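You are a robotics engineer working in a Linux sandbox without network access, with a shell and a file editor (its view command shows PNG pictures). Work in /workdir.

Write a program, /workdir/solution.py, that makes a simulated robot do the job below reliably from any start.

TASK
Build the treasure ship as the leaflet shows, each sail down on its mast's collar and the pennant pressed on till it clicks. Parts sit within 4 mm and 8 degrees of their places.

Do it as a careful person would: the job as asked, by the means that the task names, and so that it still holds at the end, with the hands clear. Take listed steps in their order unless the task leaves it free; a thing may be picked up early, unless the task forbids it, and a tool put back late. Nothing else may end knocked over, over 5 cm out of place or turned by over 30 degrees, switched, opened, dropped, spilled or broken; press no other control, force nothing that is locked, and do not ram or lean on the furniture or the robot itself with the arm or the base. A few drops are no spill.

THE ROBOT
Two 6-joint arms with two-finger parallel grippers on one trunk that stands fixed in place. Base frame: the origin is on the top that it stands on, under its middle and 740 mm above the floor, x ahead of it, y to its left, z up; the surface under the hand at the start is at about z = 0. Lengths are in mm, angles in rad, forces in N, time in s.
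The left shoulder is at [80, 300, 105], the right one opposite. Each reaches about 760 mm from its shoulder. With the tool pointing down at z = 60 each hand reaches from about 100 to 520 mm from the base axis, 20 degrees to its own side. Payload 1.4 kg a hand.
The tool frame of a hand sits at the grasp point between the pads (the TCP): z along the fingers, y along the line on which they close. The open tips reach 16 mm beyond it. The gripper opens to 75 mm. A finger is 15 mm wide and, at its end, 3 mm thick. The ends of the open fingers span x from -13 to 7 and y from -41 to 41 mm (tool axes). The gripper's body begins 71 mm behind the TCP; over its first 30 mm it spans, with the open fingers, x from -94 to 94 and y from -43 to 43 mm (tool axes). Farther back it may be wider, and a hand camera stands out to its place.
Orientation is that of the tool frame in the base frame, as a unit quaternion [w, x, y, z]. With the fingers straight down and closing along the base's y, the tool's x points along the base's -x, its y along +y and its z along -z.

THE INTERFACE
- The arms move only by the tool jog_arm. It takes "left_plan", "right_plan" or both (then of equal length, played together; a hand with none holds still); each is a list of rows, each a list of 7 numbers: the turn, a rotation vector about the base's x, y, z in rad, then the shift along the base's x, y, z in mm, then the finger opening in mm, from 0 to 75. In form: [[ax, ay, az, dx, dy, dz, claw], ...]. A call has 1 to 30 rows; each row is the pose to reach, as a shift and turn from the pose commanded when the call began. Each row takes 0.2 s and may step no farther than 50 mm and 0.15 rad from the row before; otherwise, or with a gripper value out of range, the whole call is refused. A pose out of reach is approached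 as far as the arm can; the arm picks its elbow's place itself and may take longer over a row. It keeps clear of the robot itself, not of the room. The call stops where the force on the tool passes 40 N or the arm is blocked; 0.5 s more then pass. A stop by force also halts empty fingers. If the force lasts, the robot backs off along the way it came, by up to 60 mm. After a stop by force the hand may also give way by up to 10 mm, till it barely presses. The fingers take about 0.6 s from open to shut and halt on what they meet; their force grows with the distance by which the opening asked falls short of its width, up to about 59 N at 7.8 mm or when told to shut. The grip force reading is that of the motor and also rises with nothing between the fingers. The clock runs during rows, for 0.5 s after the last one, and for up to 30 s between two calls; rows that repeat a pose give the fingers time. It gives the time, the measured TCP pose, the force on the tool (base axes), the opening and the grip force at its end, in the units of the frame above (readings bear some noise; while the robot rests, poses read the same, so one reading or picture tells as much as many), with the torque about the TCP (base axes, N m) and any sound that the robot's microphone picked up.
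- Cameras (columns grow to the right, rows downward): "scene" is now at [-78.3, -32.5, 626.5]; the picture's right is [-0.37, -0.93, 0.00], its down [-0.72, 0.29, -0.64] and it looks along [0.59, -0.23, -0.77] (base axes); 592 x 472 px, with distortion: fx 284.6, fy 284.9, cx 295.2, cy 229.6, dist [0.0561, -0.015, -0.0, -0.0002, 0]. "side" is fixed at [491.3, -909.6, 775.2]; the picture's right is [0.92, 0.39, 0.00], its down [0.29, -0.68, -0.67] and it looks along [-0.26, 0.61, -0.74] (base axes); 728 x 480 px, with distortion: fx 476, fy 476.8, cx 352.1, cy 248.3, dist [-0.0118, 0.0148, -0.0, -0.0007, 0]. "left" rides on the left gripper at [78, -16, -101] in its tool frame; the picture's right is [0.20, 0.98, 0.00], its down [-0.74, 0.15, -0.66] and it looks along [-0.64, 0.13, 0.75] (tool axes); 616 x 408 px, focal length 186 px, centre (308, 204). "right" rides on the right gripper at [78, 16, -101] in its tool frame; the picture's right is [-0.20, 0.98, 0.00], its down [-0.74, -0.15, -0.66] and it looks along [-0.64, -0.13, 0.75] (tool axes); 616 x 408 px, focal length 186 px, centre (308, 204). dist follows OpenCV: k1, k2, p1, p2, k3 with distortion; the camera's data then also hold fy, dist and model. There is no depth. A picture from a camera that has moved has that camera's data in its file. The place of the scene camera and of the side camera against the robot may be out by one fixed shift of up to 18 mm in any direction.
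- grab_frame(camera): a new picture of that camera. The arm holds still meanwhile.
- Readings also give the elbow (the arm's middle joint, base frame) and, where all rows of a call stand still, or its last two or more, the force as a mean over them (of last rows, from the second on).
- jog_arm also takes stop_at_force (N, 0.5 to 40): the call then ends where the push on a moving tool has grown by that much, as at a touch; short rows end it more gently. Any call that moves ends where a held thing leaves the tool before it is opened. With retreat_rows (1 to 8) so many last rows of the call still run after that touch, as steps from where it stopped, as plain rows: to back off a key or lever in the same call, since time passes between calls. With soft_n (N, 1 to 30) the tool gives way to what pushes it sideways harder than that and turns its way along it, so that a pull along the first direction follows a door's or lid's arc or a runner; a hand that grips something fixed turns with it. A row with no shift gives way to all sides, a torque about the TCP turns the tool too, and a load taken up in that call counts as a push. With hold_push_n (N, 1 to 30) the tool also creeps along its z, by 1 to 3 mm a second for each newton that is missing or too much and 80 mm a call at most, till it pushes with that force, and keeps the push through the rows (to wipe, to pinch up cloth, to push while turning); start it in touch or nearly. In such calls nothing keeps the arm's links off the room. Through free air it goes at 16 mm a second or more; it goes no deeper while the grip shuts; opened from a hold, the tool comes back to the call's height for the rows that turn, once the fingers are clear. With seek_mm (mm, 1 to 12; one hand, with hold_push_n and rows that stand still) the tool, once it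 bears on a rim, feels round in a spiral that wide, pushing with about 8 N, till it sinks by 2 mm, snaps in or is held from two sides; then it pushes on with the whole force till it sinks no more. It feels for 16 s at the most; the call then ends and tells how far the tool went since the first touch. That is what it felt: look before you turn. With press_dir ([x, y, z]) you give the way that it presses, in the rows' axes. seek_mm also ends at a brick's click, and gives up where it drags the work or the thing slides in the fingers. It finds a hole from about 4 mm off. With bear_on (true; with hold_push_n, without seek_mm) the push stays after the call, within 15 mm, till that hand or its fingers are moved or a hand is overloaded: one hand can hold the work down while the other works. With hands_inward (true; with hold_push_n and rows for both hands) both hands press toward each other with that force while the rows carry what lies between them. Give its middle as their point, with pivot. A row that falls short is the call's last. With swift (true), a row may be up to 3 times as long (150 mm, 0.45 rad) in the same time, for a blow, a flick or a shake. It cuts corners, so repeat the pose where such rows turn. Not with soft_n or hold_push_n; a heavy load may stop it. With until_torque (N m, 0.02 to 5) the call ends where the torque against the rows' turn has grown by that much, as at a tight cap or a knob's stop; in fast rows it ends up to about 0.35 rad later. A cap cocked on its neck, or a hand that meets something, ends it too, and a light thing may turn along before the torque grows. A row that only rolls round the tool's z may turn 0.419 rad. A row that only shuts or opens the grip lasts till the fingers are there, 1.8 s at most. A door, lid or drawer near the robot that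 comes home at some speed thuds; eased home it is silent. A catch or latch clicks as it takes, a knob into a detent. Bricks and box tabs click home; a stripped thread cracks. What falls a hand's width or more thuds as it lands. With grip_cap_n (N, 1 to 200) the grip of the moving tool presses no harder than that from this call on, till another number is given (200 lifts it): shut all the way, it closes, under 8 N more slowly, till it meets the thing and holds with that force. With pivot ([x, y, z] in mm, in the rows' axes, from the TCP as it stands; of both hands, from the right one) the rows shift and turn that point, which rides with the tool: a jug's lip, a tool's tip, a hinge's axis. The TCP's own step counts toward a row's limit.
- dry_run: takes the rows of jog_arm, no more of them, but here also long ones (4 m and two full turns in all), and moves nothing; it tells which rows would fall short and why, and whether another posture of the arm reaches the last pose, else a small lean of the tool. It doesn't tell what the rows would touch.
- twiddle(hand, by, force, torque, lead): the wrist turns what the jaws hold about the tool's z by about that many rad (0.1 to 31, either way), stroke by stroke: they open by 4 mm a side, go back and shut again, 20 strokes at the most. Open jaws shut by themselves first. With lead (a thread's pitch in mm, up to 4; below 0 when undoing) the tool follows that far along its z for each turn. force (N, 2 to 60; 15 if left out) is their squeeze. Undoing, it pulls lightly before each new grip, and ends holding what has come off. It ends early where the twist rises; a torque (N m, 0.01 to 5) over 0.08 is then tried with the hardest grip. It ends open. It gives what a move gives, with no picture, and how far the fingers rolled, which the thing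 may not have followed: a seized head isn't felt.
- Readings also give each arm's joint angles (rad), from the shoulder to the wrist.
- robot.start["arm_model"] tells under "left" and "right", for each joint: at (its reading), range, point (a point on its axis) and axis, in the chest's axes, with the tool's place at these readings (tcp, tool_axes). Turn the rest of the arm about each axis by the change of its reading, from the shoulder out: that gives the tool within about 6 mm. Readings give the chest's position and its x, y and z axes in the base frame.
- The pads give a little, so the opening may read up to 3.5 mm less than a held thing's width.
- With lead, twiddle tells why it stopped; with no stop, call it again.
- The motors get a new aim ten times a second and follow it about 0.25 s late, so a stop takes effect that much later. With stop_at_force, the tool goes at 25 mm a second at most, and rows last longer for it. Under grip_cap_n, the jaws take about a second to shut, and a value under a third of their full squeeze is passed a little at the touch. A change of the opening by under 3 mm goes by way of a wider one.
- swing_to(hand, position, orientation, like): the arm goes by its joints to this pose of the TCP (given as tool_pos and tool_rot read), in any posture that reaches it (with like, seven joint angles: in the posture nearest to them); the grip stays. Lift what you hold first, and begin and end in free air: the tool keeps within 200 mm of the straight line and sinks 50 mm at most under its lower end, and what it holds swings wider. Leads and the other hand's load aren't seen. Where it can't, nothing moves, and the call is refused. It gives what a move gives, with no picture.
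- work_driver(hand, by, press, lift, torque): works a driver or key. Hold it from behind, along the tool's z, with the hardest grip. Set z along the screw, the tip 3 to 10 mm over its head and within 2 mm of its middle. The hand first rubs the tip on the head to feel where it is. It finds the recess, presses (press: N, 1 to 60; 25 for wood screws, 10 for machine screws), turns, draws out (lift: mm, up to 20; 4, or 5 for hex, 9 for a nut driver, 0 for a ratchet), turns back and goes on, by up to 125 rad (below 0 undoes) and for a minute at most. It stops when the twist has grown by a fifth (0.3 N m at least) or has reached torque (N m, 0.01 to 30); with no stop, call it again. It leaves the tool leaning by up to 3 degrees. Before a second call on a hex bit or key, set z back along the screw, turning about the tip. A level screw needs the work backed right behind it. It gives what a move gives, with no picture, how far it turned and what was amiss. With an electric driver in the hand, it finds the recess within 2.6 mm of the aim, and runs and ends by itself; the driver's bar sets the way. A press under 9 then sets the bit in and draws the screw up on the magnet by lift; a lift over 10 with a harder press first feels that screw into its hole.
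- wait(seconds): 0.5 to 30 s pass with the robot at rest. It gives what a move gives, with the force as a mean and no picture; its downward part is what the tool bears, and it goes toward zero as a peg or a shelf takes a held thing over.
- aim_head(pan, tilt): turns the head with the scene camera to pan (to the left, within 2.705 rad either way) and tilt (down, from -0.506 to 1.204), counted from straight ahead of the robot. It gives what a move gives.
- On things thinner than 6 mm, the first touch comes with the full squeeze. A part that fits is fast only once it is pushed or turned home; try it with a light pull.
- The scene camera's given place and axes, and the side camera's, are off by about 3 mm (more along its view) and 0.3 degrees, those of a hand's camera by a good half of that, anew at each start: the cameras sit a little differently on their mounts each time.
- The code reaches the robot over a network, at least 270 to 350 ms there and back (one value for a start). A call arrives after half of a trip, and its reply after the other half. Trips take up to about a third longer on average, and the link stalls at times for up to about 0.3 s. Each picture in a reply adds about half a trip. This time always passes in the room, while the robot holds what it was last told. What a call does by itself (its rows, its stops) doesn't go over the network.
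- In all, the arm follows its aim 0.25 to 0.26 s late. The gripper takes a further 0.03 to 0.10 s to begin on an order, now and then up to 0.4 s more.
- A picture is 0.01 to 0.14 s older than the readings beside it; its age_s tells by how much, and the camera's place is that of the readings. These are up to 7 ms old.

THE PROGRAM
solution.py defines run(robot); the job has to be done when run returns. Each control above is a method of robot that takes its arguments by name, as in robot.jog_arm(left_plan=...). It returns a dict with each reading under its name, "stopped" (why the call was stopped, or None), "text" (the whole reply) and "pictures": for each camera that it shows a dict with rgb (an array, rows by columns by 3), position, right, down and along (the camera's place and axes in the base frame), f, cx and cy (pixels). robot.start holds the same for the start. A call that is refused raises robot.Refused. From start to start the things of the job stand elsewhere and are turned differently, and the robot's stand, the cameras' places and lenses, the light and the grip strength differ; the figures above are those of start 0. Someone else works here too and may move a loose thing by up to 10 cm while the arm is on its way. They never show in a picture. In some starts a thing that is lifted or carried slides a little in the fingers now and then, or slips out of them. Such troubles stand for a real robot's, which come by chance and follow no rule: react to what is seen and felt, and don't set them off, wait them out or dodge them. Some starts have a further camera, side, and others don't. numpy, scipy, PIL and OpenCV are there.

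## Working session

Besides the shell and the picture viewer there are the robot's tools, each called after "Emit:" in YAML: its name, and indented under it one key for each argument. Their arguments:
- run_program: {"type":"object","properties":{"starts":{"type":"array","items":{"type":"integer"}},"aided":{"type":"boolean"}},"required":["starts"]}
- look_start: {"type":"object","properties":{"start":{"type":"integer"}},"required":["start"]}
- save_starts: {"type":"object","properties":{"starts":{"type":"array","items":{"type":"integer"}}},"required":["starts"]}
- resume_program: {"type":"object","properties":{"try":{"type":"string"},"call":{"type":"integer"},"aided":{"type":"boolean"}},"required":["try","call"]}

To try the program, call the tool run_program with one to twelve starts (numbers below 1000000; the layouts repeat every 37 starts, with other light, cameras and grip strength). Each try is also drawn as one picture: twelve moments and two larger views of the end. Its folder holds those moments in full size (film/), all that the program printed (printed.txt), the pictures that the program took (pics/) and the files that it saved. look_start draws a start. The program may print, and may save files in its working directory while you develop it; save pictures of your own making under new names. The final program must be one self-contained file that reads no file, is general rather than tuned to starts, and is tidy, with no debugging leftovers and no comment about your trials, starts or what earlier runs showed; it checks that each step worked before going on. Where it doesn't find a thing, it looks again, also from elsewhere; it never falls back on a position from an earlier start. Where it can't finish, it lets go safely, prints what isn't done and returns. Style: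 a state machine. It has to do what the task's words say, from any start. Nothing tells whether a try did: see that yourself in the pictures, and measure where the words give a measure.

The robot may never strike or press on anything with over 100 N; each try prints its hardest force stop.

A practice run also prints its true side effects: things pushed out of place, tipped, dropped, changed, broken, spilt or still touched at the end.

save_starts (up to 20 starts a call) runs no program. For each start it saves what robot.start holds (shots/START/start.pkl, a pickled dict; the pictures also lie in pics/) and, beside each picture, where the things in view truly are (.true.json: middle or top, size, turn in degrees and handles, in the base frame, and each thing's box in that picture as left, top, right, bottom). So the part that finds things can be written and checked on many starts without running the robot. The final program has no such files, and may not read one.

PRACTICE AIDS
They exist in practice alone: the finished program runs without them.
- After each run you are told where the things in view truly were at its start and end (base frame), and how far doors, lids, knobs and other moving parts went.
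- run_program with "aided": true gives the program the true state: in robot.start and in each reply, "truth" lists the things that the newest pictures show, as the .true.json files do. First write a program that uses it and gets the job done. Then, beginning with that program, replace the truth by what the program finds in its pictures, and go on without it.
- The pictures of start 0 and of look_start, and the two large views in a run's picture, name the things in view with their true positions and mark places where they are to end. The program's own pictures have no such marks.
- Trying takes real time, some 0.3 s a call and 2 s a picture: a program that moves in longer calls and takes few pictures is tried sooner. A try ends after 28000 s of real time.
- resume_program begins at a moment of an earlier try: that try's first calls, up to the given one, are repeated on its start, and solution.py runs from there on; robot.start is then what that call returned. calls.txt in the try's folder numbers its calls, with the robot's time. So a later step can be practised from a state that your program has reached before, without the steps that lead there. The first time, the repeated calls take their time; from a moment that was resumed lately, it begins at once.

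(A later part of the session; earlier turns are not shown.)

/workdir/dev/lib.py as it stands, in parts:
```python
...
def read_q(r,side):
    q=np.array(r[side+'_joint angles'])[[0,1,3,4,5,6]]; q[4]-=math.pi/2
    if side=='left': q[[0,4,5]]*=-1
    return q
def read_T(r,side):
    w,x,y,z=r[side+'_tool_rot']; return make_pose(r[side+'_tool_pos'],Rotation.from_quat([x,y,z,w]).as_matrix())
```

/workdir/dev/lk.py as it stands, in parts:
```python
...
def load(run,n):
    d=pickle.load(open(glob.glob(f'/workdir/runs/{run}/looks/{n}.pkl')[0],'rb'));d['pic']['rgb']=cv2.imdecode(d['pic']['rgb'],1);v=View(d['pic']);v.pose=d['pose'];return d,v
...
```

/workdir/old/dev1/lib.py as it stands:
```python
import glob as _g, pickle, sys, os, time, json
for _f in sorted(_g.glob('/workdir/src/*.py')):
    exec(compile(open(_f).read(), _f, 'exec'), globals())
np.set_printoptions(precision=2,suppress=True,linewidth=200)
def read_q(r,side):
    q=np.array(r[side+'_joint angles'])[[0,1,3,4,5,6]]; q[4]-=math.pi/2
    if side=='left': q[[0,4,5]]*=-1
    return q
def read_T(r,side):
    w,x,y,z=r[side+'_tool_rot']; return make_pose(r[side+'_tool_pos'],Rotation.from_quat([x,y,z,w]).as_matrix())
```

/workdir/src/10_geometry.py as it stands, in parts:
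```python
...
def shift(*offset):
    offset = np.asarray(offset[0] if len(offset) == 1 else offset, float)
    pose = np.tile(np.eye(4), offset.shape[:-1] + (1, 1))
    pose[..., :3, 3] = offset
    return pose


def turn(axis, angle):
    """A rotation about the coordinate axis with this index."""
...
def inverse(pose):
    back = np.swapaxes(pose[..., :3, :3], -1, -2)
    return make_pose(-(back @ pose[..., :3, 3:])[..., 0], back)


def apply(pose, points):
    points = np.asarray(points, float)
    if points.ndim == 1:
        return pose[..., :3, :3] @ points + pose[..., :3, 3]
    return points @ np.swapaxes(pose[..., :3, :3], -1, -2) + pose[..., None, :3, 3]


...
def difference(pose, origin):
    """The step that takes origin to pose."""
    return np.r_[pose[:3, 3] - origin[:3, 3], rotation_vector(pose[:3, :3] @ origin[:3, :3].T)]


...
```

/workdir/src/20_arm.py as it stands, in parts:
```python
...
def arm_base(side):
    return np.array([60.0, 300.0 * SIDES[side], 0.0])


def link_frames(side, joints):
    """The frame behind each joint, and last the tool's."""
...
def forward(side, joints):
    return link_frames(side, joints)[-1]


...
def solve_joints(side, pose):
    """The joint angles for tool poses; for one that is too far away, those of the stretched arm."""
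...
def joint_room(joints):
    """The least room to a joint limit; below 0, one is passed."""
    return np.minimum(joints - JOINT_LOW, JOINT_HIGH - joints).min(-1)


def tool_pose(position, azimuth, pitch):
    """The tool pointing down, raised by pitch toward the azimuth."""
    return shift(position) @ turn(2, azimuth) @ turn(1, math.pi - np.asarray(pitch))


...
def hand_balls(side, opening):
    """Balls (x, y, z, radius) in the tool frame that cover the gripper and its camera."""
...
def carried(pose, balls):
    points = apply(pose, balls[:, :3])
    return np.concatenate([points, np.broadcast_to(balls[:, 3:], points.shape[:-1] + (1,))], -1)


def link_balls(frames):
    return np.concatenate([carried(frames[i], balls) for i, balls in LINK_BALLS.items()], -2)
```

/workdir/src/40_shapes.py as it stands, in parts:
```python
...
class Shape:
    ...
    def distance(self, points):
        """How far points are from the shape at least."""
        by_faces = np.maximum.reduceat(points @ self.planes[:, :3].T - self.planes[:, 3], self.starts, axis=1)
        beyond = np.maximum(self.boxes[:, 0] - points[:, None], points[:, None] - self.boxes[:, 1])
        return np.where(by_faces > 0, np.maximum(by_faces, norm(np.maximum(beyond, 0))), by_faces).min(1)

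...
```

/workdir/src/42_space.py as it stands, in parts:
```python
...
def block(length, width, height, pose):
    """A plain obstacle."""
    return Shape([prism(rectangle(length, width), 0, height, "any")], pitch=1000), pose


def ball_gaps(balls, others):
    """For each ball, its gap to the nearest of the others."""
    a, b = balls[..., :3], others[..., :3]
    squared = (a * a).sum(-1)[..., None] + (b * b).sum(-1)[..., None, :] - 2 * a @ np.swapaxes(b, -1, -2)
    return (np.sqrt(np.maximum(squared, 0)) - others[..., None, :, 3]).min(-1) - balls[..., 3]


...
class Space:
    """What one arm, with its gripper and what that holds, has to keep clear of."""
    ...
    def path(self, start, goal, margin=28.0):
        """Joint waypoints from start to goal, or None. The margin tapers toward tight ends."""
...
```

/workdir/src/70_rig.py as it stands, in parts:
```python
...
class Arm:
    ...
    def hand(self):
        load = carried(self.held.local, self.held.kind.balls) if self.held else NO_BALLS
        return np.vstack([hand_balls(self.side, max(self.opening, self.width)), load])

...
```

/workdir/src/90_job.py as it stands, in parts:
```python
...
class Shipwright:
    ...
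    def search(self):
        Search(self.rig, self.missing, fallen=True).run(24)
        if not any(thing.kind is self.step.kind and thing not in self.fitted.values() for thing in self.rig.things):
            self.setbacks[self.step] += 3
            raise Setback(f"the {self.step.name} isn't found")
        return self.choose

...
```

```bash
cd /workdir; cat src/90_job.py; cat dev/hooks.py dev/lib.py dev/ed.py
```

```text
# --------------------------------------------------------------------------
# The job, as a state machine: each state does its work and returns the next one.
# --------------------------------------------------------------------------


class Shipwright:
    MOST_SETBACKS, MOST_MOVES, MOST_REVIEWS = 7, 14, 3
    TRUE_TO = 3.5 * DEG

    def __init__(self, robot):
        self.rig, self.hull, self.missing = Rig(robot), None, []
        self.fitted, self.checked = {}, set()  # By the step's name: the part in its seat, and whether it was seen to be right.
        self.step, self.move, self.setback, self.shunned = None, None, None, []
        self.setbacks, self.moves, self.reviews = Counter(), Counter(), 0

    def run(self):
        state = self.survey
        while state:
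            try:
                note("STATE", state.__name__, self.step and self.step.name)  # dev
                dev_save(self, state)  # dev
                state = state()
            except (Setback, self.rig.robot.Refused) as setback:
                print(f"{state.__name__}: {setback}")
                note("SETBACK", setback)  # dev
                self.setback = setback
                self.setbacks[self.step] += 1
                hopeless = self.hull is None or self.setbacks[self.step] > self.MOST_SETBACKS + 3
                state = self.finish if hopeless else self.recover

    # The states.

    def survey(self):
        self.missing = survey(self.rig)
        self.hull = next((thing for thing in self.rig.things if thing.kind is HULL), None)
        return self.choose if self.hull else self.finish

    def choose(self):
        step = next((step for step in STEPS if step.name not in self.checked and self.is_open(step)), None)
        if step is not self.step:
            self.step, self.shunned = step, []
        if step is None:
            return self.review
        if step.name in self.fitted:
            return self.check
        parts = [thing for thing in self.rig.things if thing.kind is step.kind and thing not in self.fitted.values()]
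        if not parts:
            return self.search
        self.moves[step] += 1
        self.move = plan_move(self.rig, parts, step, self.bearer(step).pose @ shift(step.seat), self.shunned)
        dev_move(self.move)  # dev
        return self.fetch

    def search(self):
        Search(self.rig, self.missing, fallen=True).run(24)
        if not any(thing.kind is self.step.kind and thing not in self.fitted.values() for thing in self.rig.things):
            self.setbacks[self.step] += 3
            raise Setback(f"the {self.step.name} isn't found")
        return self.choose

    def fetch(self):
        move = self.move
        self.shunned.append(move.source @ move.grasp)
        take(self.rig, move, LIFT if move.thing.parent is World else self.step.clear + HOVER)
        return self.fit if move.last else self.lay_down

    def lay_down(self):
        lay_down(self.rig, self.move.arm, self.move.target)
        self.shunned = []
        return self.choose

    def fit(self):
        move, bearer = self.move, self.bearer(self.step)
        yaw = heading(inverse(bearer.pose) @ move.target)
        Fitting(self.rig, move.arm, self.step, self.hull, bearer, round(yaw / (5 * DEG)) * 5 * DEG).run()
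        self.fitted[self.step.name] = move.thing
        let_go(self.rig, move.arm)
        return self.check

    def check(self):
        thing = self.fitted[self.step.name]
        if not self.is_seen(thing):
            raise Unseen(thing)
        if not self.is_seated(self.step):
            self.undo(thing)
            raise Setback(f"the {self.step.name} doesn't sit right")
        if not self.is_true(thing):
            return self.trim
        self.checked.add(self.step.name)
        return self.choose

    def trim(self):
        thing = self.fitted[self.step.name]
        self.moves[self.step] += 1
        stroke = plan_stroke(self.rig, thing)
        if stroke:
            swing(self.rig, thing, stroke)
        elif self.is_true(thing, 1.8):
            self.checked.add(self.step.name)
        else:
            self.undo(thing)
            raise Setback(f"no hand gets at the {self.step.name} to swing it")
        return self.choose

    def review(self):
        """Look the ship over from two sides; whatever is in doubt is checked again."""
        self.reviews += 1
        things, seen, used = list(self.fitted.values()), set(), []
        points = np.vstack([apply(thing.pose, thing.shape.skin[::30]) for thing in things + [self.hull]])
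        for _ in range(2):
            arm = point_camera(self.rig, points, np.ones(len(points)), 280, used=used)
            seen.update(thing for thing, quality in zip(things, self.rig.look(arm, self.hull, *things)[1:]) if quality >= SEEN)
            used.append(arm.camera.pose[:3, 3])
        doubtful = {step.name for step in STEPS if step.name in self.checked
                    and not (self.fitted[step.name] in seen and self.is_seated(step) and self.is_true(self.fitted[step.name], 1.4))}
        note("doubtful", doubtful)  # dev
        self.checked -= doubtful
        return self.choose if doubtful and self.reviews < self.MOST_REVIEWS else self.finish

    def recover(self):
        """Get the hands empty and clear, then look for whatever went missing."""
        for arm in self.rig.arms.values():
            if arm.held:
                self.put_aside(arm)
        if isinstance(self.setback, Dropped) or (isinstance(self.setback, Unseen) and not self.is_seen(self.setback.thing)):
            self.seek(self.setback.thing)
        return self.choose

    def finish(self):
        for arm in self.rig.arms.values():
            with contextlib.suppress(Setback, self.rig.robot.Refused):
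                if arm.held:
                    self.put_aside(arm)
                self.rig.park(arm)
        undone = [step.name for step in STEPS if step.name not in self.checked]
        print("Not done: " + ", ".join(undone) if undone else "The ship is built.")
        dev_end(self)  # dev

    # What the states share.

    def bearer(self, step):
        return self.fitted.get(step.bearer) if step.bearer else self.hull

    def is_open(self, step):
        return self.bearer(step) and self.setbacks[step] <= self.MOST_SETBACKS and self.moves[step] <= self.MOST_MOVES

    def is_seated(self, step):
        local = self.fitted[step.name].local
        return norm(local[:3, 3] - step.seat) < 4 and lean(local) < 7 * DEG

    def is_true(self, thing, leniency=1.0):
        return not thing.kind.vanes or abs(heading(thing.local)) < self.TRUE_TO * leniency

    def is_seen(self, thing):
        """Whether a thing is where it should be, as seen from here or else from other places."""
        rig, used = self.rig, []
        watched = [other for other in (thing.parent, thing) if other in rig.things]
        arm = min(rig.arms.values(), key=lambda arm: norm(arm.tool.pose[:3, 3] - thing.middle))
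        for _ in range(3):
            if used or norm(arm.tool.pose[:3, 3] - thing.middle) > 200:
                points = apply(thing.pose, thing.shape.skin[::10])
                arm = point_camera(rig, points, np.ones(len(points)), 230, ignored=[thing], used=used)
            if rig.look(arm, *watched)[-1] >= SEEN:
                return True
            used.append(arm.camera.pose[:3, 3])
        return False

    def undo(self, thing):
        """Take the step that fitted this part as not done, and those that build on it."""
        for name, other in list(self.fitted.items()):
            if thing in (other, other.parent):
                del self.fitted[name]
                self.checked.discard(name)

    def seek(self, thing):
        """Look for a thing around where it was last known to be."""
        if not thing.kind.pinches:
            find_fixture_again(self.rig, thing)
            return
        self.undo(thing)
        self.rig.things.remove(thing)
        self.missing.append(thing)
        self.shunned = []
        Search(self.rig, self.missing, fallen=True, around=thing.middle).run(9)

    def put_aside(self, arm):
        """Lay down what an arm holds: at a free spot, or else where it came from."""
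        rig, thing = self.rig, arm.held
        if self.move.last and norm(thing.pose[:2, 3] - self.move.target[:2, 3]) < 25:
            rise = self.move.target[2, 3] + self.step.clear + HOVER - thing.pose[2, 3]
            rig.glide(arm, shift(0, 0, max(rise, 0)) @ arm.tool.pose, 6)
        pose = place_to_leave(rig, arm)
        lay_down(rig, arm, self.move.source if pose is None or lean(pose) > lean(self.move.source) + 0.3 else pose)


def run(robot):
    robot = Spy(robot)  # dev
    Shipwright(robot).run()
# dev hooks, exec'd after src
import time as _time, pickle as _pickle
np.set_printoptions(precision=1,suppress=True,linewidth=200)
DEV=dict(share={},t=0,n=0,truth=[],pic=0,t0=_time.time())
def note(*a):
    with open('log.txt','a') as f: print('%d/%.0f'%(DEV['n'],DEV['t']),*[round(float(x),2) if isinstance(x,(float,np.floating)) else x for x in a],file=f)
def dd(a,b): return difference(a,b)*[1,1,1,1/DEG,1/DEG,1/DEG]
class Spy:
    def __init__(s,r): s._r=r;s.start=r.start;s.Refused=r.Refused
    def __getattr__(s,n):
        def f(**k):
            r=getattr(s._r,n)(**k);DEV['n']+=1;DEV['t']=r.get('time_s',DEV['t'])
            if 'left_tool_pos' in r: DEV['last']=r
            if n=='grab_frame': DEV['truth']=r.get('truth',[]);DEV['picture']=r['pictures'][k['camera']]
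            for t in r['text'].split('\n'):
                if t and t!='taken' and not t.startswith(('left_','right_','time_s','chest','head pan','stops so far')) and t!='done' and 'allow a turn' not in t: note('TEXT',t[:200])
            return r
        return f
_TN={'hull':('ship hull',0,0,29),'short mast':('short mast',0,0,73),'tall mast':('tall mast',0,0,100),'small sail':('small sail',-16.5,1.2,37),'large sail':('large sail',-27.1,.95,50),'cabin':('ship cabin',0,0,14),'roof':('cabin roof',0,0,13),'chest':('treasure chest',0,0,14.5),'barrel':('barrel',0,0,15),'rudder':('rudder',-13.5,0,28),'pennant':('masthead pennant',-13.2,0,13),'rigging tray':('ship rigging tray',0,0,13),'cargo tray':('ship cargo tray',0,0,12),'leaflet':('treasure ship leaflet',0,0,133)}
def truth_of(th):
    nm,*c=_TN[th.kind.name];c=apply(th.pose,c);L=[t for t in DEV['truth'] if t['name']==nm]
    if not L: return ''
    t=min(L,key=lambda t:norm(t['centre']-c));per=360/th.kind.folds
    return 'e%.1f,%.1f,%.1f y%.0f t%.0f/%.0f z%.0f'%(*(c-t['centre']),(heading(th.pose)/DEG-t['yaw']+per/2)%per-per/2 if per>20 else 0,lean(th.pose)/DEG,t['tilt'],t['foot_top_z'][0])
def dev_look(rig,arm,view,found):
    things,found=list(found),list(found.values())
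    note('look',arm.side[0] if arm else 's',*['| %s %.2f%s %s'%(t.kind.name,q,{1.:'*',6.:'**'}.get(DEV['share'].pop(t,0),''),truth_of(t) if 'tray' not in t.kind.name else '') for t,q in zip(things,found) if q==q or t.kind.pinches])
    if arm: view.pose=arm.camera.pose
    import os;os.makedirs('looks',exist_ok=True)
    _pickle.dump(dict(pic={**DEV['picture'],'rgb':cv2.imencode('.png',DEV['picture']['rgb'])[1]},truth=DEV['truth'],pose=view.pose,tool=arm and arm.tool.pose,width=arm and arm.width,all=[(t.kind.name,t.pose) for t in rig.things],things=[(t.kind.name,t.pose,q) for t,q in zip(things,found)]),open('looks/%d.pkl'%DEV['n'],'wb'))
def dev_suspect(tag,s,score):
    th=Thing(s.kind);th.local=s.pose
    if s.score>.4 and (score is None or score>0):
        with open('suspects.txt','a') as f: print(DEV['n'],tag,s.kind.name,'|%.2f %.2f|'%(s.score,score or 0),th.middle.round(),truth_of(th),file=f)
def dev_move(m):
    t=[m.source@m.grasp,m.target@m.grasp]
    note('===== move',m.thing.kind.name,m.arm.side,'cost %.1f'%m.cost,'w',m.width,'at',m.grasp[:3,3],m.grasp[:3,2],'pitch',[round(180-lean(a)/DEG) for a in t],'from',m.source[:3,3].round(),'LAST' if m.last else 'to',m.target[:3,3].round(),round(heading(m.target)/DEG))
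def _consts():
    ks=[k for k in list(globals().values()) if isinstance(k,Kind)]
    return {**{'k'+k.name:k for k in ks},**{'s'+k.name:k.shape for k in ks},**{'p'+s.name:s for s in STEPS}}
def dev_save(job,state):
    import os;os.makedirs('states',exist_ok=True);ids={id(v):k for k,v in _consts().items()}
    class P(_pickle.Pickler):
        def persistent_id(s,o): return 'robot' if isinstance(o,Spy) else ids.get(id(o))
    with open('states/%d.pkl'%DEV['n'],'wb') as f: P(f).dump((job,state.__name__))
def dev_load(path,robot=None):
    c={**_consts(),'robot':robot}
    class U(_pickle.Unpickler):
        def persistent_load(s,k): return c[k]
    return U(open(path,'rb')).load()
Dropped.__reduce__=Unseen.__reduce__=lambda s:(Setback.__new__,(type(s),),s.__dict__)
def dev_resume(robot,path):
    import os
    job,state=dev_load(path,Spy(robot));DEV['n']=int(os.path.basename(path)[:-4]);job.survey=getattr(job,state);job.run()
def dev_end(job):
    for n,t in job.fitted.items(): note('END',n,dd(t.local,shift([s for s in STEPS if s.name==n][0].seat)))
    print(DEV['n'],round(_time.time()-DEV['t0']),round(_time.process_time()),__import__("resource").getrusage(0).ru_maxrss//1000)
import os
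os.environ.setdefault('OMP_NUM_THREADS','1');os.environ.setdefault('OPENBLAS_NUM_THREADS','1')
import glob as _g, pickle, sys, time, json
for _f in sorted(_g.glob('/workdir/src/*.py'))+['/workdir/dev/hooks.py']:
    exec(compile(open(_f).read(), _f, 'exec'), globals())
KINDS={k.name:k for k in list(globals().values()) if isinstance(k,Kind)}
def read_q(r,side):
    q=np.array(r[side+'_joint angles'])[[0,1,3,4,5,6]]; q[4]-=math.pi/2
    if side=='left': q[[0,4,5]]*=-1
    return q
def read_T(r,side):
    w,x,y,z=r[side+'_tool_rot']; return make_pose(r[side+'_tool_pos'],Rotation.from_quat([x,y,z,w]).as_matrix())
def sub(f,a,b):
    import glob
    f=glob.glob('/workdir/src/'+f+'*')[0] if f[0].isdigit() else f
    s=open(f).read(); assert s.count(a)==1,(f,s.count(a),a); open(f,'w').write(s.replace(a,b))
```

```bash
cd /workdir; cat > build.py <<'EOF'
import glob,re
head='''"""Builds the treasure ship.

The robot finds the kit by fitting the edges of known shapes to its pictures, and keeps all poses, with its own errors,
in one Kalman filter. A state machine then takes the leaflet's steps in order: it plans a grasp, fetches the part, lines
it up by sight, feels it home, looks whether it sits right, and recovers from whatever went wrong.
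"""

'''
parts=[''.join(l for l in open(f) if not l.rstrip().endswith('# dev')).strip('\n') for f in sorted(glob.glob('/workdir/src/*.py'))]
open('/workdir/solution.py','w').write(head+'\n\n\n'.join(parts)+'\n')
EOF
cat solution.py; cp solution.py dev/stub.py; cat lg; ls; ls runs | tail -10; grep -n "body" runs/017_4/log.txt | head -5; grep -n "body" runs/017_36/log.txt | head; grep -n "body" runs/017_32/log.txt | head
```

```text
import sys; sys.path.insert(0,'/workdir/dev')
from lib import *
#!/bin/bash
# lg RUN_START from to [pattern]
d=runs/${1%_*}_start${1#*_}
awk -F/ -v a=$2 -v b=$3 '$1>=a && $1<=b' /workdir/$d/log.txt | grep -v "stops so far" | grep -E "${4:-.}" | sed 's/rigging tray/rig/; s/cargo tray/cargo/; s/  */ /g' | cut -c1-${W:-190}
build.py
dev
lg
lk2
old
pics
runs
shots
solution.py
src
start0
tmp
015_start3
016_start0
017_start16
017_start2
017_start21
017_start32
017_start36
017_start4
017_start8
017_start9grep: runs/017_4/log.txt: No such file or directory
grep: runs/017_36/log.txt: No such file or directory
grep: runs/017_32/log.txt: No such file or directory
```

```bash
cd /workdir; for s in 4 36 32; do grep -n "body" runs/017_start$s/log.txt | cut -c1-260 | head -4; done
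cat > solution.py <<'EOF'
import sys; sys.path.insert(0,'/workdir/dev')
from lib import *
def run(robot):
    import time
    rng=np.random.default_rng(1)
    out=[]
    for side in ('left','right'):
        cur=read_T(robot.start,side)
        n=0
        while n<260:
            mode=n%4
            c=[(60,300),(60,-300),(10,0),(60,300*SIDES[side])][mode]
            r=rng.uniform(50,230);a=rng.uniform(-1.8,1.8)
            p=tool_pose([c[0]+r*math.cos(a),c[1]+r*math.sin(a),rng.uniform(10,120)],rng.uniform(-3.14,3.14),rng.uniform(0,1.2))@turn(2,rng.uniform(-3.14,3.14))
            q=solve_joints(side,p)
            if joint_room(q)<0.08: continue
            class A: pass
            A.side=side
            oth='right' if side=='left' else 'left'
            g=Space(A,hand_balls(side,34),[]).gap(q)
            if not -15<g<30: continue
            n+=1
            t=time.time()
            try:
                rep=robot.dry_run(**{side+'_plan':[np.r_[np.roll(difference(shift(0,0,150)@p,cur),3),34].tolist(),np.r_[np.roll(difference(p,cur),3),34].tolist()]})
            except robot.Refused as e:
                print('refused',e);continue
            if n<7: print(round(g,1),list(rep),rep['text'],time.time()-t)
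            out.append((side,q,rep['text']))
    pickle.dump((out,{s:read_q(robot.start,s) for s in SIDES}),open('dry.pkl','wb'))
EOF
```

```text
602:644/1666 TEXT left hand out of reach, approached as far as the arm can: row 4 (row 4: the arm would meet the robot's body; short by 7.0 mm and 0.017 rad)
611:649/1678 TEXT left hand out of reach, approached as far as the arm can: row 4 (row 4: the arm would meet the robot's body; short by 7.0 mm and 0.017 rad)
620:654/1690 TEXT left hand out of reach, approached as far as the arm can: row 4 (row 4: the arm would meet the robot's body; short by 6.0 mm and 0.017 rad)
629:659/1701 TEXT left hand out of reach, approached as far as the arm can: row 4 (row 4: the arm would meet the robot's body; short by 6.0 mm and 0.017 rad)
175:179/445 TEXT right hand out of reach, approached as far as the arm can: row 2 (row 2: the arm would meet the robot's body; short by 9.0 mm and 0.0 rad)
182:182/449 TEXT right hand out of reach, approached as far as the arm can: row 2 (row 2: the arm would meet the robot's body; short by 4.0 mm and 0.0 rad)
191:187/458 TEXT right hand out of reach, approached as far as the arm can: row 2 (row 2: the arm would meet the robot's body; short by 8.0 mm and 0.0 rad)
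200:192/468 TEXT right hand out of reach, approached as far as the arm can: row 2 (row 2: the arm would meet the robot's body; short by 6.0 mm and 0.0 rad)
129:144/388 TEXT left hand out of reach, approached as far as the arm can: row 4 (row 4: the arm would meet the robot's body; short by 5.0 mm and 0.017 rad)
```

Emit:
run_program:
  starts: [4]
  aided: true

```text
start 4: the program ran to its end; ended at 156 s after 520 calls; force stops 0; side effects: none; picture: runs/018_start4/film.png
truly, at the start (base frame, mm): ship hull middle [342.0, 8.0, 29.0], turned -102.0 degrees; short mast middle [410.0, -215.0, 81.0], turned -90.0 degrees; small sail middle [211.0, -118.0, 37.0], turned -9.0 degrees; tall mast middle [410.0, -285.0, 108.0], turned -90.0 degrees; large sail middle [331.0, -248.0, 58.0], turned -90.0 degrees; short mast middle [410.0, -355.0, 81.0], turned -90.0 degrees; small sail middle [533.0, -437.0, 37.0], turned -174.0 degrees; ship cabin middle [219.0, 86.0, 14.0], turned -174.0 degrees; cabin roof middle [546.0, 319.0, 13.0], turned -79.0 degrees; treasure chest middle [235.0, 7.0, 15.0], turned 172.0 degrees; barrel middle [139.0, 204.0, 15.0], turned -55.0 degrees; barrel middle [234.0, 333.0, 23.0], turned -134.0 degrees; rudder middle [395.0, 383.0, 36.0], turned -90.0 degrees; masthead pennant middle [133.0, -262.0, 13.0], turned 111.0 degrees; ship rigging tray middle [325.0, -285.0, 13.0], turned -90.0 degrees; ship cargo tray middle [325.0, 325.0, 12.0], turned -90.0 degrees
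truly, at the end (base frame, mm): ship hull middle [342.0, 8.0, 29.0], turned -102.0 degrees; short mast middle [410.0, -215.0, 81.0], turned -90.0 degrees; small sail middle [211.0, -118.0, 37.0], turned -9.0 degrees; tall mast middle [410.0, -285.0, 108.0], turned -90.0 degrees; large sail middle [331.0, -248.0, 58.0], turned -90.0 degrees; short mast middle [410.0, -355.0, 81.0], turned -90.0 degrees; small sail middle [533.0, -437.0, 37.0], turned -174.0 degrees; ship cabin middle [219.0, 86.0, 14.0], turned -174.0 degrees; cabin roof middle [546.0, 319.0, 13.0], turned -79.0 degrees; treasure chest middle [235.0, 7.0, 15.0], turned 172.0 degrees; barrel middle [139.0, 204.0, 15.0], turned -55.0 degrees; barrel middle [234.0, 333.0, 23.0], turned -134.0 degrees; rudder middle [395.0, 383.0, 36.0], turned -90.0 degrees; masthead pennant middle [133.0, -262.0, 13.0], turned 111.0 degrees; ship rigging tray middle [325.0, -285.0, 13.0], turned -90.0 degrees; ship cargo tray middle [325.0, 325.0, 12.0], turned -90.0 degrees
05 rad; no clear posture reaches the last pose from here; it does with the tool turned by [-0.244, -0.087, -0.035] rad about the base axes) 0.4999220371246338
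1.5 ['stopped', 'text', 'left hand would fall short', 'truth', 'pictures'] left hand would fall short: row 1, 2 (row 1: joint 4 at its end (1 is at the shoulder); short by 273.0 mm and 1.972 rad; another posture of the arm reaches the last pose) 0.6533193588256836
-1.2 ['stopped', 'text', 'left hand would fall short', 'truth', 'pictures'] left hand would fall short: row 2 (row 2: the arm would meet the robot's body; short by 70.0 mm and 0.0 rad; another posture of the arm reaches the last pose) 0.5929481983184814
24.0 ['stopped', 'text', 'left hand would fall short', 'truth', 'pictures'] left hand would fall short: row 1 (row 1: joint 4 at its end (1 is at the shoulder); short by 65.0 mm and 0.279 rad; another posture of the arm reaches the last pose) 0.4860372543334961
16.5 ['stopped', 'text', 'every row is in reach', 'truth', 'pictures'] every row is in reach 0.4601726531982422
17.7 ['stopped', 'text', 'right hand would fall short', 'truth', 'pictures'] right hand would fall short: row 1, 2 (row 1: joint 4 at its end (1 is at the shoulder); short by 193.0 mm and 0.942 rad; another posture of the arm reaches the last pose) 0.4471428394317627
14.0 ['stopped', 'text', 'right hand would fall short', 'truth', 'pictures'] right hand would fall short: row 1, 2 (row 1: joint 4 at its end (1 is at the shoulder); short by 133.0 mm and 0.436 rad; another posture of the arm reaches the last pose) 0.33176755905151367
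29.0 ['stopped', 'text', 'right hand would fall short', 'truth', 'pictures'] right hand would fall short: row 1, 2 (row 1: joint 4 at its end (1 is at the shoulder); short by 210.0 mm and 1.344 rad; another posture of the arm reaches the last pose) 0.449815034866333
21.7 ['stopped', 'text', 'right hand would fall short', 'truth', 'pictures'] right hand would fall short: row 1, 2 (row 1: joint 4 at its end (1 is at the shoulder); short by 112.0 mm and 1.03 rad; another posture of the arm reaches the last pose) 0.39707398414611816
8.4 ['stopped', 'text', 'right hand would fall short', 'truth', 'pictures'] right hand would fall short: row 1 (row 1: joint 4 at its end (1 is at the shoulder); short by 89.0 mm and 0.576 rad; another posture of the arm reaches the last pose) 0.36074113845825195
-3.4 ['stopped', 'text', 'every row is in reach', 'truth', 'pictures'] every row is in reach 0.3794217109680176
```

```bash
cd /workdir; cat > tmp/dry.py <<'EOF'
import sys; sys.path.insert(0,'/workdir/dev')
from lib import *
out,qs=pickle.load(open('/workdir/runs/018_start4/dry.pkl','rb'))
rows=[]
for side,q,t in out:
    if 'row 1' in t: continue
    ok='every' in t
    if not ok and 'body' not in t: continue
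    frames=link_frames(side,q); H=hand_balls(side,34); hand=carried(frames[-1],H); links=link_balls(frames)
    oth='right' if side=='left' else 'left'
    fo=link_frames(oth,qs[oth]); ob=np.vstack([link_balls(fo),carried(fo[-1],hand_balls(oth,75))])
    ua=np.vstack([carried(frames[0], SHOULDER_BALL),links[:5]])
    own=carried(shift(arm_base(side)), FOOT_BALLS * (1, SIDES[side], 1, 1)); of=carried(shift(arm_base(oth)), FOOT_BALLS * (1, SIDES[oth], 1, 1))
    plates=[block(72, 200, 16, shift(arm_base(s))) for s in SIDES]
    g=dict(own=ball_gaps(hand,own),ua=ball_gaps(hand,ua),head=ball_gaps(hand,HEAD_BALLS),of=ball_gaps(hand,of),osh=ball_gaps(hand,carried(fo[0],SHOULDER_BALL)),oa=ball_gaps(np.vstack([hand,links]),ob),lh=ball_gaps(links,np.vstack([HEAD_BALLS,of])),
      plate=np.min([s.distance(apply(inverse(p),hand[:,:3]))-hand[:,3] for s,p in plates],0))
    k=min(g,key=lambda k:g[k].min()); i=g[k].argmin()
    import re
    sh=re.search(r'short by ([\d.]+)',t)
    rows.append((k,round(g[k].min(),1),ok,sh and float(sh.group(1)),H[i].round() if i<len(H) and k!='lh' else i))
for k in sorted(set(r[0] for r in rows)):
    R=sorted([r for r in rows if r[0]==k],key=lambda r:r[1])
    print(k,' '.join('%d%s'%(r[1],'' if r[2] else '!(%d)'%r[3]) for r in R))
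    for r in R:
        if not r[2] and r[1]>5: print('    ',r)
EOF
python tmp/dry.py
```

```text
head -9!(31) -8!(71) -7!(14) -6!(72) -6 -4!(25) -1 0 0!(70) 1!(23) 1!(20) 2!(15) 3 4 5 7 8 10!(98) 13 15!(41) 18 19 20 20 20!(33) 21!(29) 21!(9) 23 24 25 26 26 26 31 34 35 36 38 39 40 41 52 52 61 70 75 88 128
     ('head', np.float64(10.3), False, 98.0, array([-80., -29., -57.,  12.]))
     ('head', np.float64(15.7), False, 41.0, array([ -2., -19.,   3.,   2.]))
     ('head', np.float64(20.4), False, 33.0, array([  84.,  -28., -112.,   18.]))
     ('head', np.float64(21.7), False, 29.0, array([  5., -18.,  14.,   1.]))
     ('head', np.float64(21.9), False, 9.0, array([ -6.,  30., -76.,  17.]))
lh -9 -7!(63) -6!(30) -2 2!(38) 6 10 12!(7) 49
     ('lh', np.float64(12.0), False, 7.0, np.int64(7))
oa 1 13 35 79
osh 16!(41) 16 16!(24) 19 47 54
     ('osh', np.float64(16.2), False, 41.0, array([-80.,  29., -57.,  12.]))
     ('osh', np.float64(16.9), False, 24.0, array([-14.,  19.,   3.,   2.]))
own -10!(137) -9 -4!(46)
plate -1!(53) 3!(34) 8!(29) 9!(37) 10!(75) 18!(56) 21!(24) 30 31!(27) 34 37 42!(8) 45 48 50 51 54 68 81 91
     ('plate', np.float64(8.5), False, 29.0, array([  88.,    8., -112.,   18.]))
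     ('plate', np.float64(9.5), False, 37.0, array([ -5., -18.,  14.,   1.]))
     ('plate', np.float64(10.9), False, 75.0, array([  88.,   -8., -112.,   18.]))
     ('plate', np.float64(18.3), False, 56.0, array([ 3., 20., -5.,  3.]))
     ('plate', np.float64(21.5), False, 24.0, array([  5., -18.,  14.,   1.]))
     ('plate', np.float64(31.3), False, 27.0, array([-80.,  29., -57.,  12.]))
     ('plate', np.float64(42.1), False, 8.0, array([ -1.,  24., -27.,   7.]))
ua -10!(70) -9!(45) -5!(100) -5!(85) -4!(117) -3!(92) -1!(100) 0!(86) 2!(7) 2 3!(65) 3 4 4 5 8!(42) 8 10 10 11 17!(4) 18!(70) 20!(7) 21 21 21 22!(16) 25!(41) 26 26 28 33 33!(16) 36 36!(21) 37 38 41 46 47 71 72 72 79 80
     ('ua', np.float64(8.6), False, 42.0, array([ -6.,  30., -76.,  17.]))
     ('ua', np.float64(17.4), False, 4.0, array([  84.,  -28., -112.,   18.]))
     ('ua', np.float64(18.0), False, 70.0, array([-80.,  30., -76.,  17.]))
     ('ua', np.float64(20.0), False, 7.0, array([ -6.,  30., -76.,  17.]))
     ('ua', np.float64(22.2), False, 16.0, array([ -6.,  30., -76.,  17.]))
     ('ua', np.float64(25.8), False, 41.0, array([ -44.,    0., -170.,   32.]))
     ('ua', np.float64(33.7), False, 16.0, array([ -44.,    0., -170.,   32.]))
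     ('ua', np.float64(36.4), False, 21.0, array([ -44.,    0., -140.,   32.]))
```

```bash
cd /workdir; cat > tmp/dry2.py <<'EOF'
import sys,re; sys.path.insert(0,'/workdir/dev')
from lib import *
out,qs=pickle.load(open('/workdir/runs/018_start4/dry.pkl','rb'))
rows=[]
for side,q,t in out:
    if 'row 1' in t or 'body' not in t: continue
    sh=float(re.search(r'short by ([\d.]+)',t).group(1))
    q=solve_joints(side,shift(0,0,sh)@forward(side,q))
    frames=link_frames(side,q); H=hand_balls(side,75); hand=carried(frames[-1],H); links=link_balls(frames)
    oth='right' if side=='left' else 'left'
    fo=link_frames(oth,qs[oth]); ob=np.vstack([link_balls(fo),carried(fo[-1],hand_balls(oth,75))])
    ua=np.vstack([carried(frames[0], SHOULDER_BALL),links[:5]])
    own=carried(shift(arm_base(side)), FOOT_BALLS * (1, SIDES[side], 1, 1)); of=carried(shift(arm_base(oth)), FOOT_BALLS * (1, SIDES[oth], 1, 1))
    plates=[block(72, 200, 16, shift(arm_base(s))) for s in SIDES]
    g=dict(own=ball_gaps(hand,own),ua=ball_gaps(hand,ua),head=ball_gaps(hand,HEAD_BALLS),of=ball_gaps(hand,of),osh=ball_gaps(hand,carried(fo[0],SHOULDER_BALL)),lh=ball_gaps(links,np.vstack([HEAD_BALLS,of])),
      plate=np.min([s.distance(apply(inverse(p),hand[:,:3]))-hand[:,3] for s,p in plates],0))
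    k=min(g,key=lambda k:g[k].min()); i=g[k].argmin()
    rows.append((k,round(g[k].min())))
for k in sorted(set(r[0] for r in rows)): print(k,sorted(r[1] for r in rows if r[0]==k))
EOF
python tmp/dry2.py; ./lg 017_36 172 192 | cut -c1-170 | head -20; ./lg 017_4 636 645 | cut -c1-170 | head
```

```text
head [-8, -5, -5, -4, -3, -2, 0, 1, 1, 4, 11, 11, 17, 25, 37, 38]
lh [-10, 7, 14, 26, 26, 33, 33, 41]
osh [11, 17, 32]
plate [34]
ua [-12, -6, -4, 1, 2, 3, 3, 4, 4, 5, 6, 7, 7, 8, 9, 10, 13, 16, 20, 22, 41]
172/425 look l | hull 0.78 e-2.0,-0.3,-0.0 y-0 t0/0 z0 | cargo 0.84 | cabin 0.76 e-1.5,-1.1,0.4 y-1 t0/0 z40
172/425 STATE choose cabin
172/425 ===== move roof right cost 6.1 w 56 at [-6.3 0. 18.9] [ 0.5 0. -0.9] pitch [30, 30] from [ 63. 170. 0.] LAST [356. 23. 61.] 83
172/425 STATE fetch roof
176/440 look r | roof 0.61 e-3.1,-0.1,0.1 y0 t1/0 z0
178/443 look r | roof 0.61 e-3.0,-0.2,0.1 y-0 t1/0 z0
178/443 sag [ 1.1 -3.7 12.2 -2.7 3.2 2.6]
179/445 TEXT right hand out of reach, approached as far as the arm can: row 2 (row 2: the arm would meet the robot's body; short by 9.0 mm and 0.0 rad)
179/445 SETBACK the right arm stopped: out of reach
179/445 STATE recover roof
179/445 STATE choose roof
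179/445 ===== move roof right cost 8.6 w 56 at [-6.3 0. 18.9] [ 0.5 0. -0.9] pitch [31, 30] from [ 63. 171. 0.] LAST [355. 23. 61.] 83
179/445 STATE fetch roof
181/447 look r | roof 0.62 e-2.6,-0.2,0.1 y-0 t1/0 z0
182/449 TEXT right hand out of reach, approached as far as the arm can: row 2 (row 2: the arm would meet the robot's body; short by 4.0 mm and 0.0 rad)
182/449 SETBACK the right arm stopped: out of reach
182/449 STATE recover roof
182/449 STATE choose roof
182/449 ===== move roof right cost 11.1 w 56 at [-6.3 0. 18.9] [ 0.5 0. -0.9] pitch [31, 30] from [ 63. 171. 0.] LAST [355. 23. 61.] 83
182/449 STATE fetch roof
636/1646 look l | hull 0.76 e-0.1,-0.7,-0.0 y0 t0/0 z0 | cargo 0.87 | tall mast 0.82 e-1.0,-1.2,0.1 y0 t1/1 z16 | large sail 0.88 e0.2,-1.7,-0.0 y0 t2/2 z98
636/1646 swung 25.84 0.07
638/1652 STATE choose large sail
638/1652 STATE check large sail
639/1652 look l | hull 0.76 e-0.2,-0.8,-0.0 y0 t0/0 z0 | cargo 0.87 | tall mast 0.82 e-1.0,-1.3,0.1 y0 t1/1 z16 | large sail 0.88 e0.1,-1.7,-0.1 y0 t2/2 z98
639/1652 STATE choose large sail
639/1652 ===== move pennant left cost 22.8 w 16 at [ 9.1 -9.1 20.8] [-0.5 0.5 -0.7] pitch [45, 45] from [ 127. -251. -0.] to [291. 526. 0.] -30
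639/1652 STATE fetch pennant
641/1660 look l | pennant 0.86 e-1.9,-1.2,0.0 y0 t0/0 z0
643/1664 look l | pennant 0.87 e-1.8,-1.2,0.0 y0 t0/0 z0
```

```bash
cd /workdir; cp dev/stub.py solution.py; cat tmp/holds.py; cat tmp/stat.py; python - <<'EOF'
import pickle
d=pickle.load(open('/workdir/runs/017_start16/looks/'+sorted(__import__('os').listdir('/workdir/runs/017_start16/looks'))[50],'rb'))
print(d['truth'][:2])
EOF
```

```text
import sys; sys.path.insert(0,'/workdir/dev')
from lib import *
import glob
from lib import _TN
os.chdir('/workdir/tmp')
def L(d,n): return pickle.load(open(f'{d}/looks/{n}.pkl','rb'))
def err(k,pose,truth):
    nm,*c=_TN[k];c=apply(pose,c);T=[t for t in truth if t['name']==nm]
    if not T: return None
    t=min(T,key=lambda t:norm(t['centre']-c));per=360/KINDS[k].folds
    return np.r_[c-t['centre'],(heading(pose)/DEG-t['yaw']+per/2)%per-per/2 if per>20 else 0,lean(pose)/DEG-t['tilt']]
def holds(pat):
  for d in sorted(glob.glob('/workdir/runs/'+pat)):
    cur=None
    for l in open(d+'/log.txt'):
        w=l.split();n=int(w[0].split('/')[0])
        if w[1]=='STATE' and w[2]=='fetch': cur=dict(d=d,n=n,pre=[],post=[],late=[]);ph='pre'
        elif not cur: continue
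        elif w[1]=='look': cur[ph].append(n)
        elif w[1]=='grasp': ph='post'
        elif w[1]=='lower': ph='late'
        elif w[1]=='STATE' and w[2]=='fit': cur['fit']=n
        elif w[1]=='STATE':
            if 'fit' in cur and ph=='late': yield cur
            cur=None
if __name__=='__main__':
  R={}
  for h in holds(sys.argv[1]+'*'):
    job,_=dev_load(f"{h['d']}/states/{h['fit']}.pkl");k=job.move.thing.kind.name
    a,b,c=L(h['d'],h['pre'][-1]),L(h['d'],h['post'][0]),L(h['d'],h['post'][-1])
    nom=inverse(job.move.grasp);pre=inverse(b['tool'])@a['things'][-1][1]
    eh=err('hull',c['things'][0][1],c['truth'])
    if eh is None: continue
    E=[err(k,p,c['truth']) for p in(c['tool']@nom,c['tool']@pre,c['things'][-1][1])]
    if E[0] is None: continue
    R.setdefault(k,[]).append(np.array(E)-eh*[1,1,1,1,0])
    P=[]
    for n in h['post']+h['late']:
        x=L(h['d'],n);e=err(k,x['tool']@nom,x['truth'])
        if e is not None: P.append((n,np.r_[e[:3]@x['tool'][:3,:3],e[3:]]))
    for (n0,p),(n1,q) in zip(P,P[1:]):
        if norm((p-q)[:3])>2.8 or abs(p-q)[3]>3.5: print('jump',h['d'][-7:],k,n0,n1,p-q)
  for k,v in R.items():
    v=np.array(v);print('%-11s'%k,len(v),*[('nom','pre','cur')[i]+str(np.sqrt((np.c_[norm(v[:,i,:2]),v[:,i,2:]]**2).mean(0))) for i in range(3)])
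import sys,glob,re,collections
for f in sorted(glob.glob(f'/workdir/runs/{sys.argv[1]}_*/log.txt')):
    out=[];cur=None
    for l in open(f):
        w=l.split()
        if w[1]=='STATE':
            if cur: out.append('%s@%s:%d%s'%(cur[0],cur[3],cur[1],'*'*cur[2])) if cur[1] or cur[2] else None
            cur=[''.join(x[:4] for x in w[3:]),0,0,w[0].split('/')[0]] if w[2] in('fit','lay_down') else None
        elif cur and w[1]=='BLOCKED': cur[1]+=1
        elif cur and w[1]=='look' and '*' in l.split('|')[-1]: cur[2]+=1
    print(f.split('start')[1][:-8],*out)
[{'name': 'ship hull', 'centre': [299.0, -116.0, 29.0], 'size': [282.0, 86.0, 58.0], 'yaw': 158.0, 'tilt': 0, 'foot_top_z': [0.0, 58.0]}, {'name': 'short mast', 'centre': [403.0, -290.0, 81.0], 'size': [15.0, 15.0, 146.0], 'yaw': -92.0, 'tilt': 0, 'foot_top_z': [8.0, 154.0]}]
```

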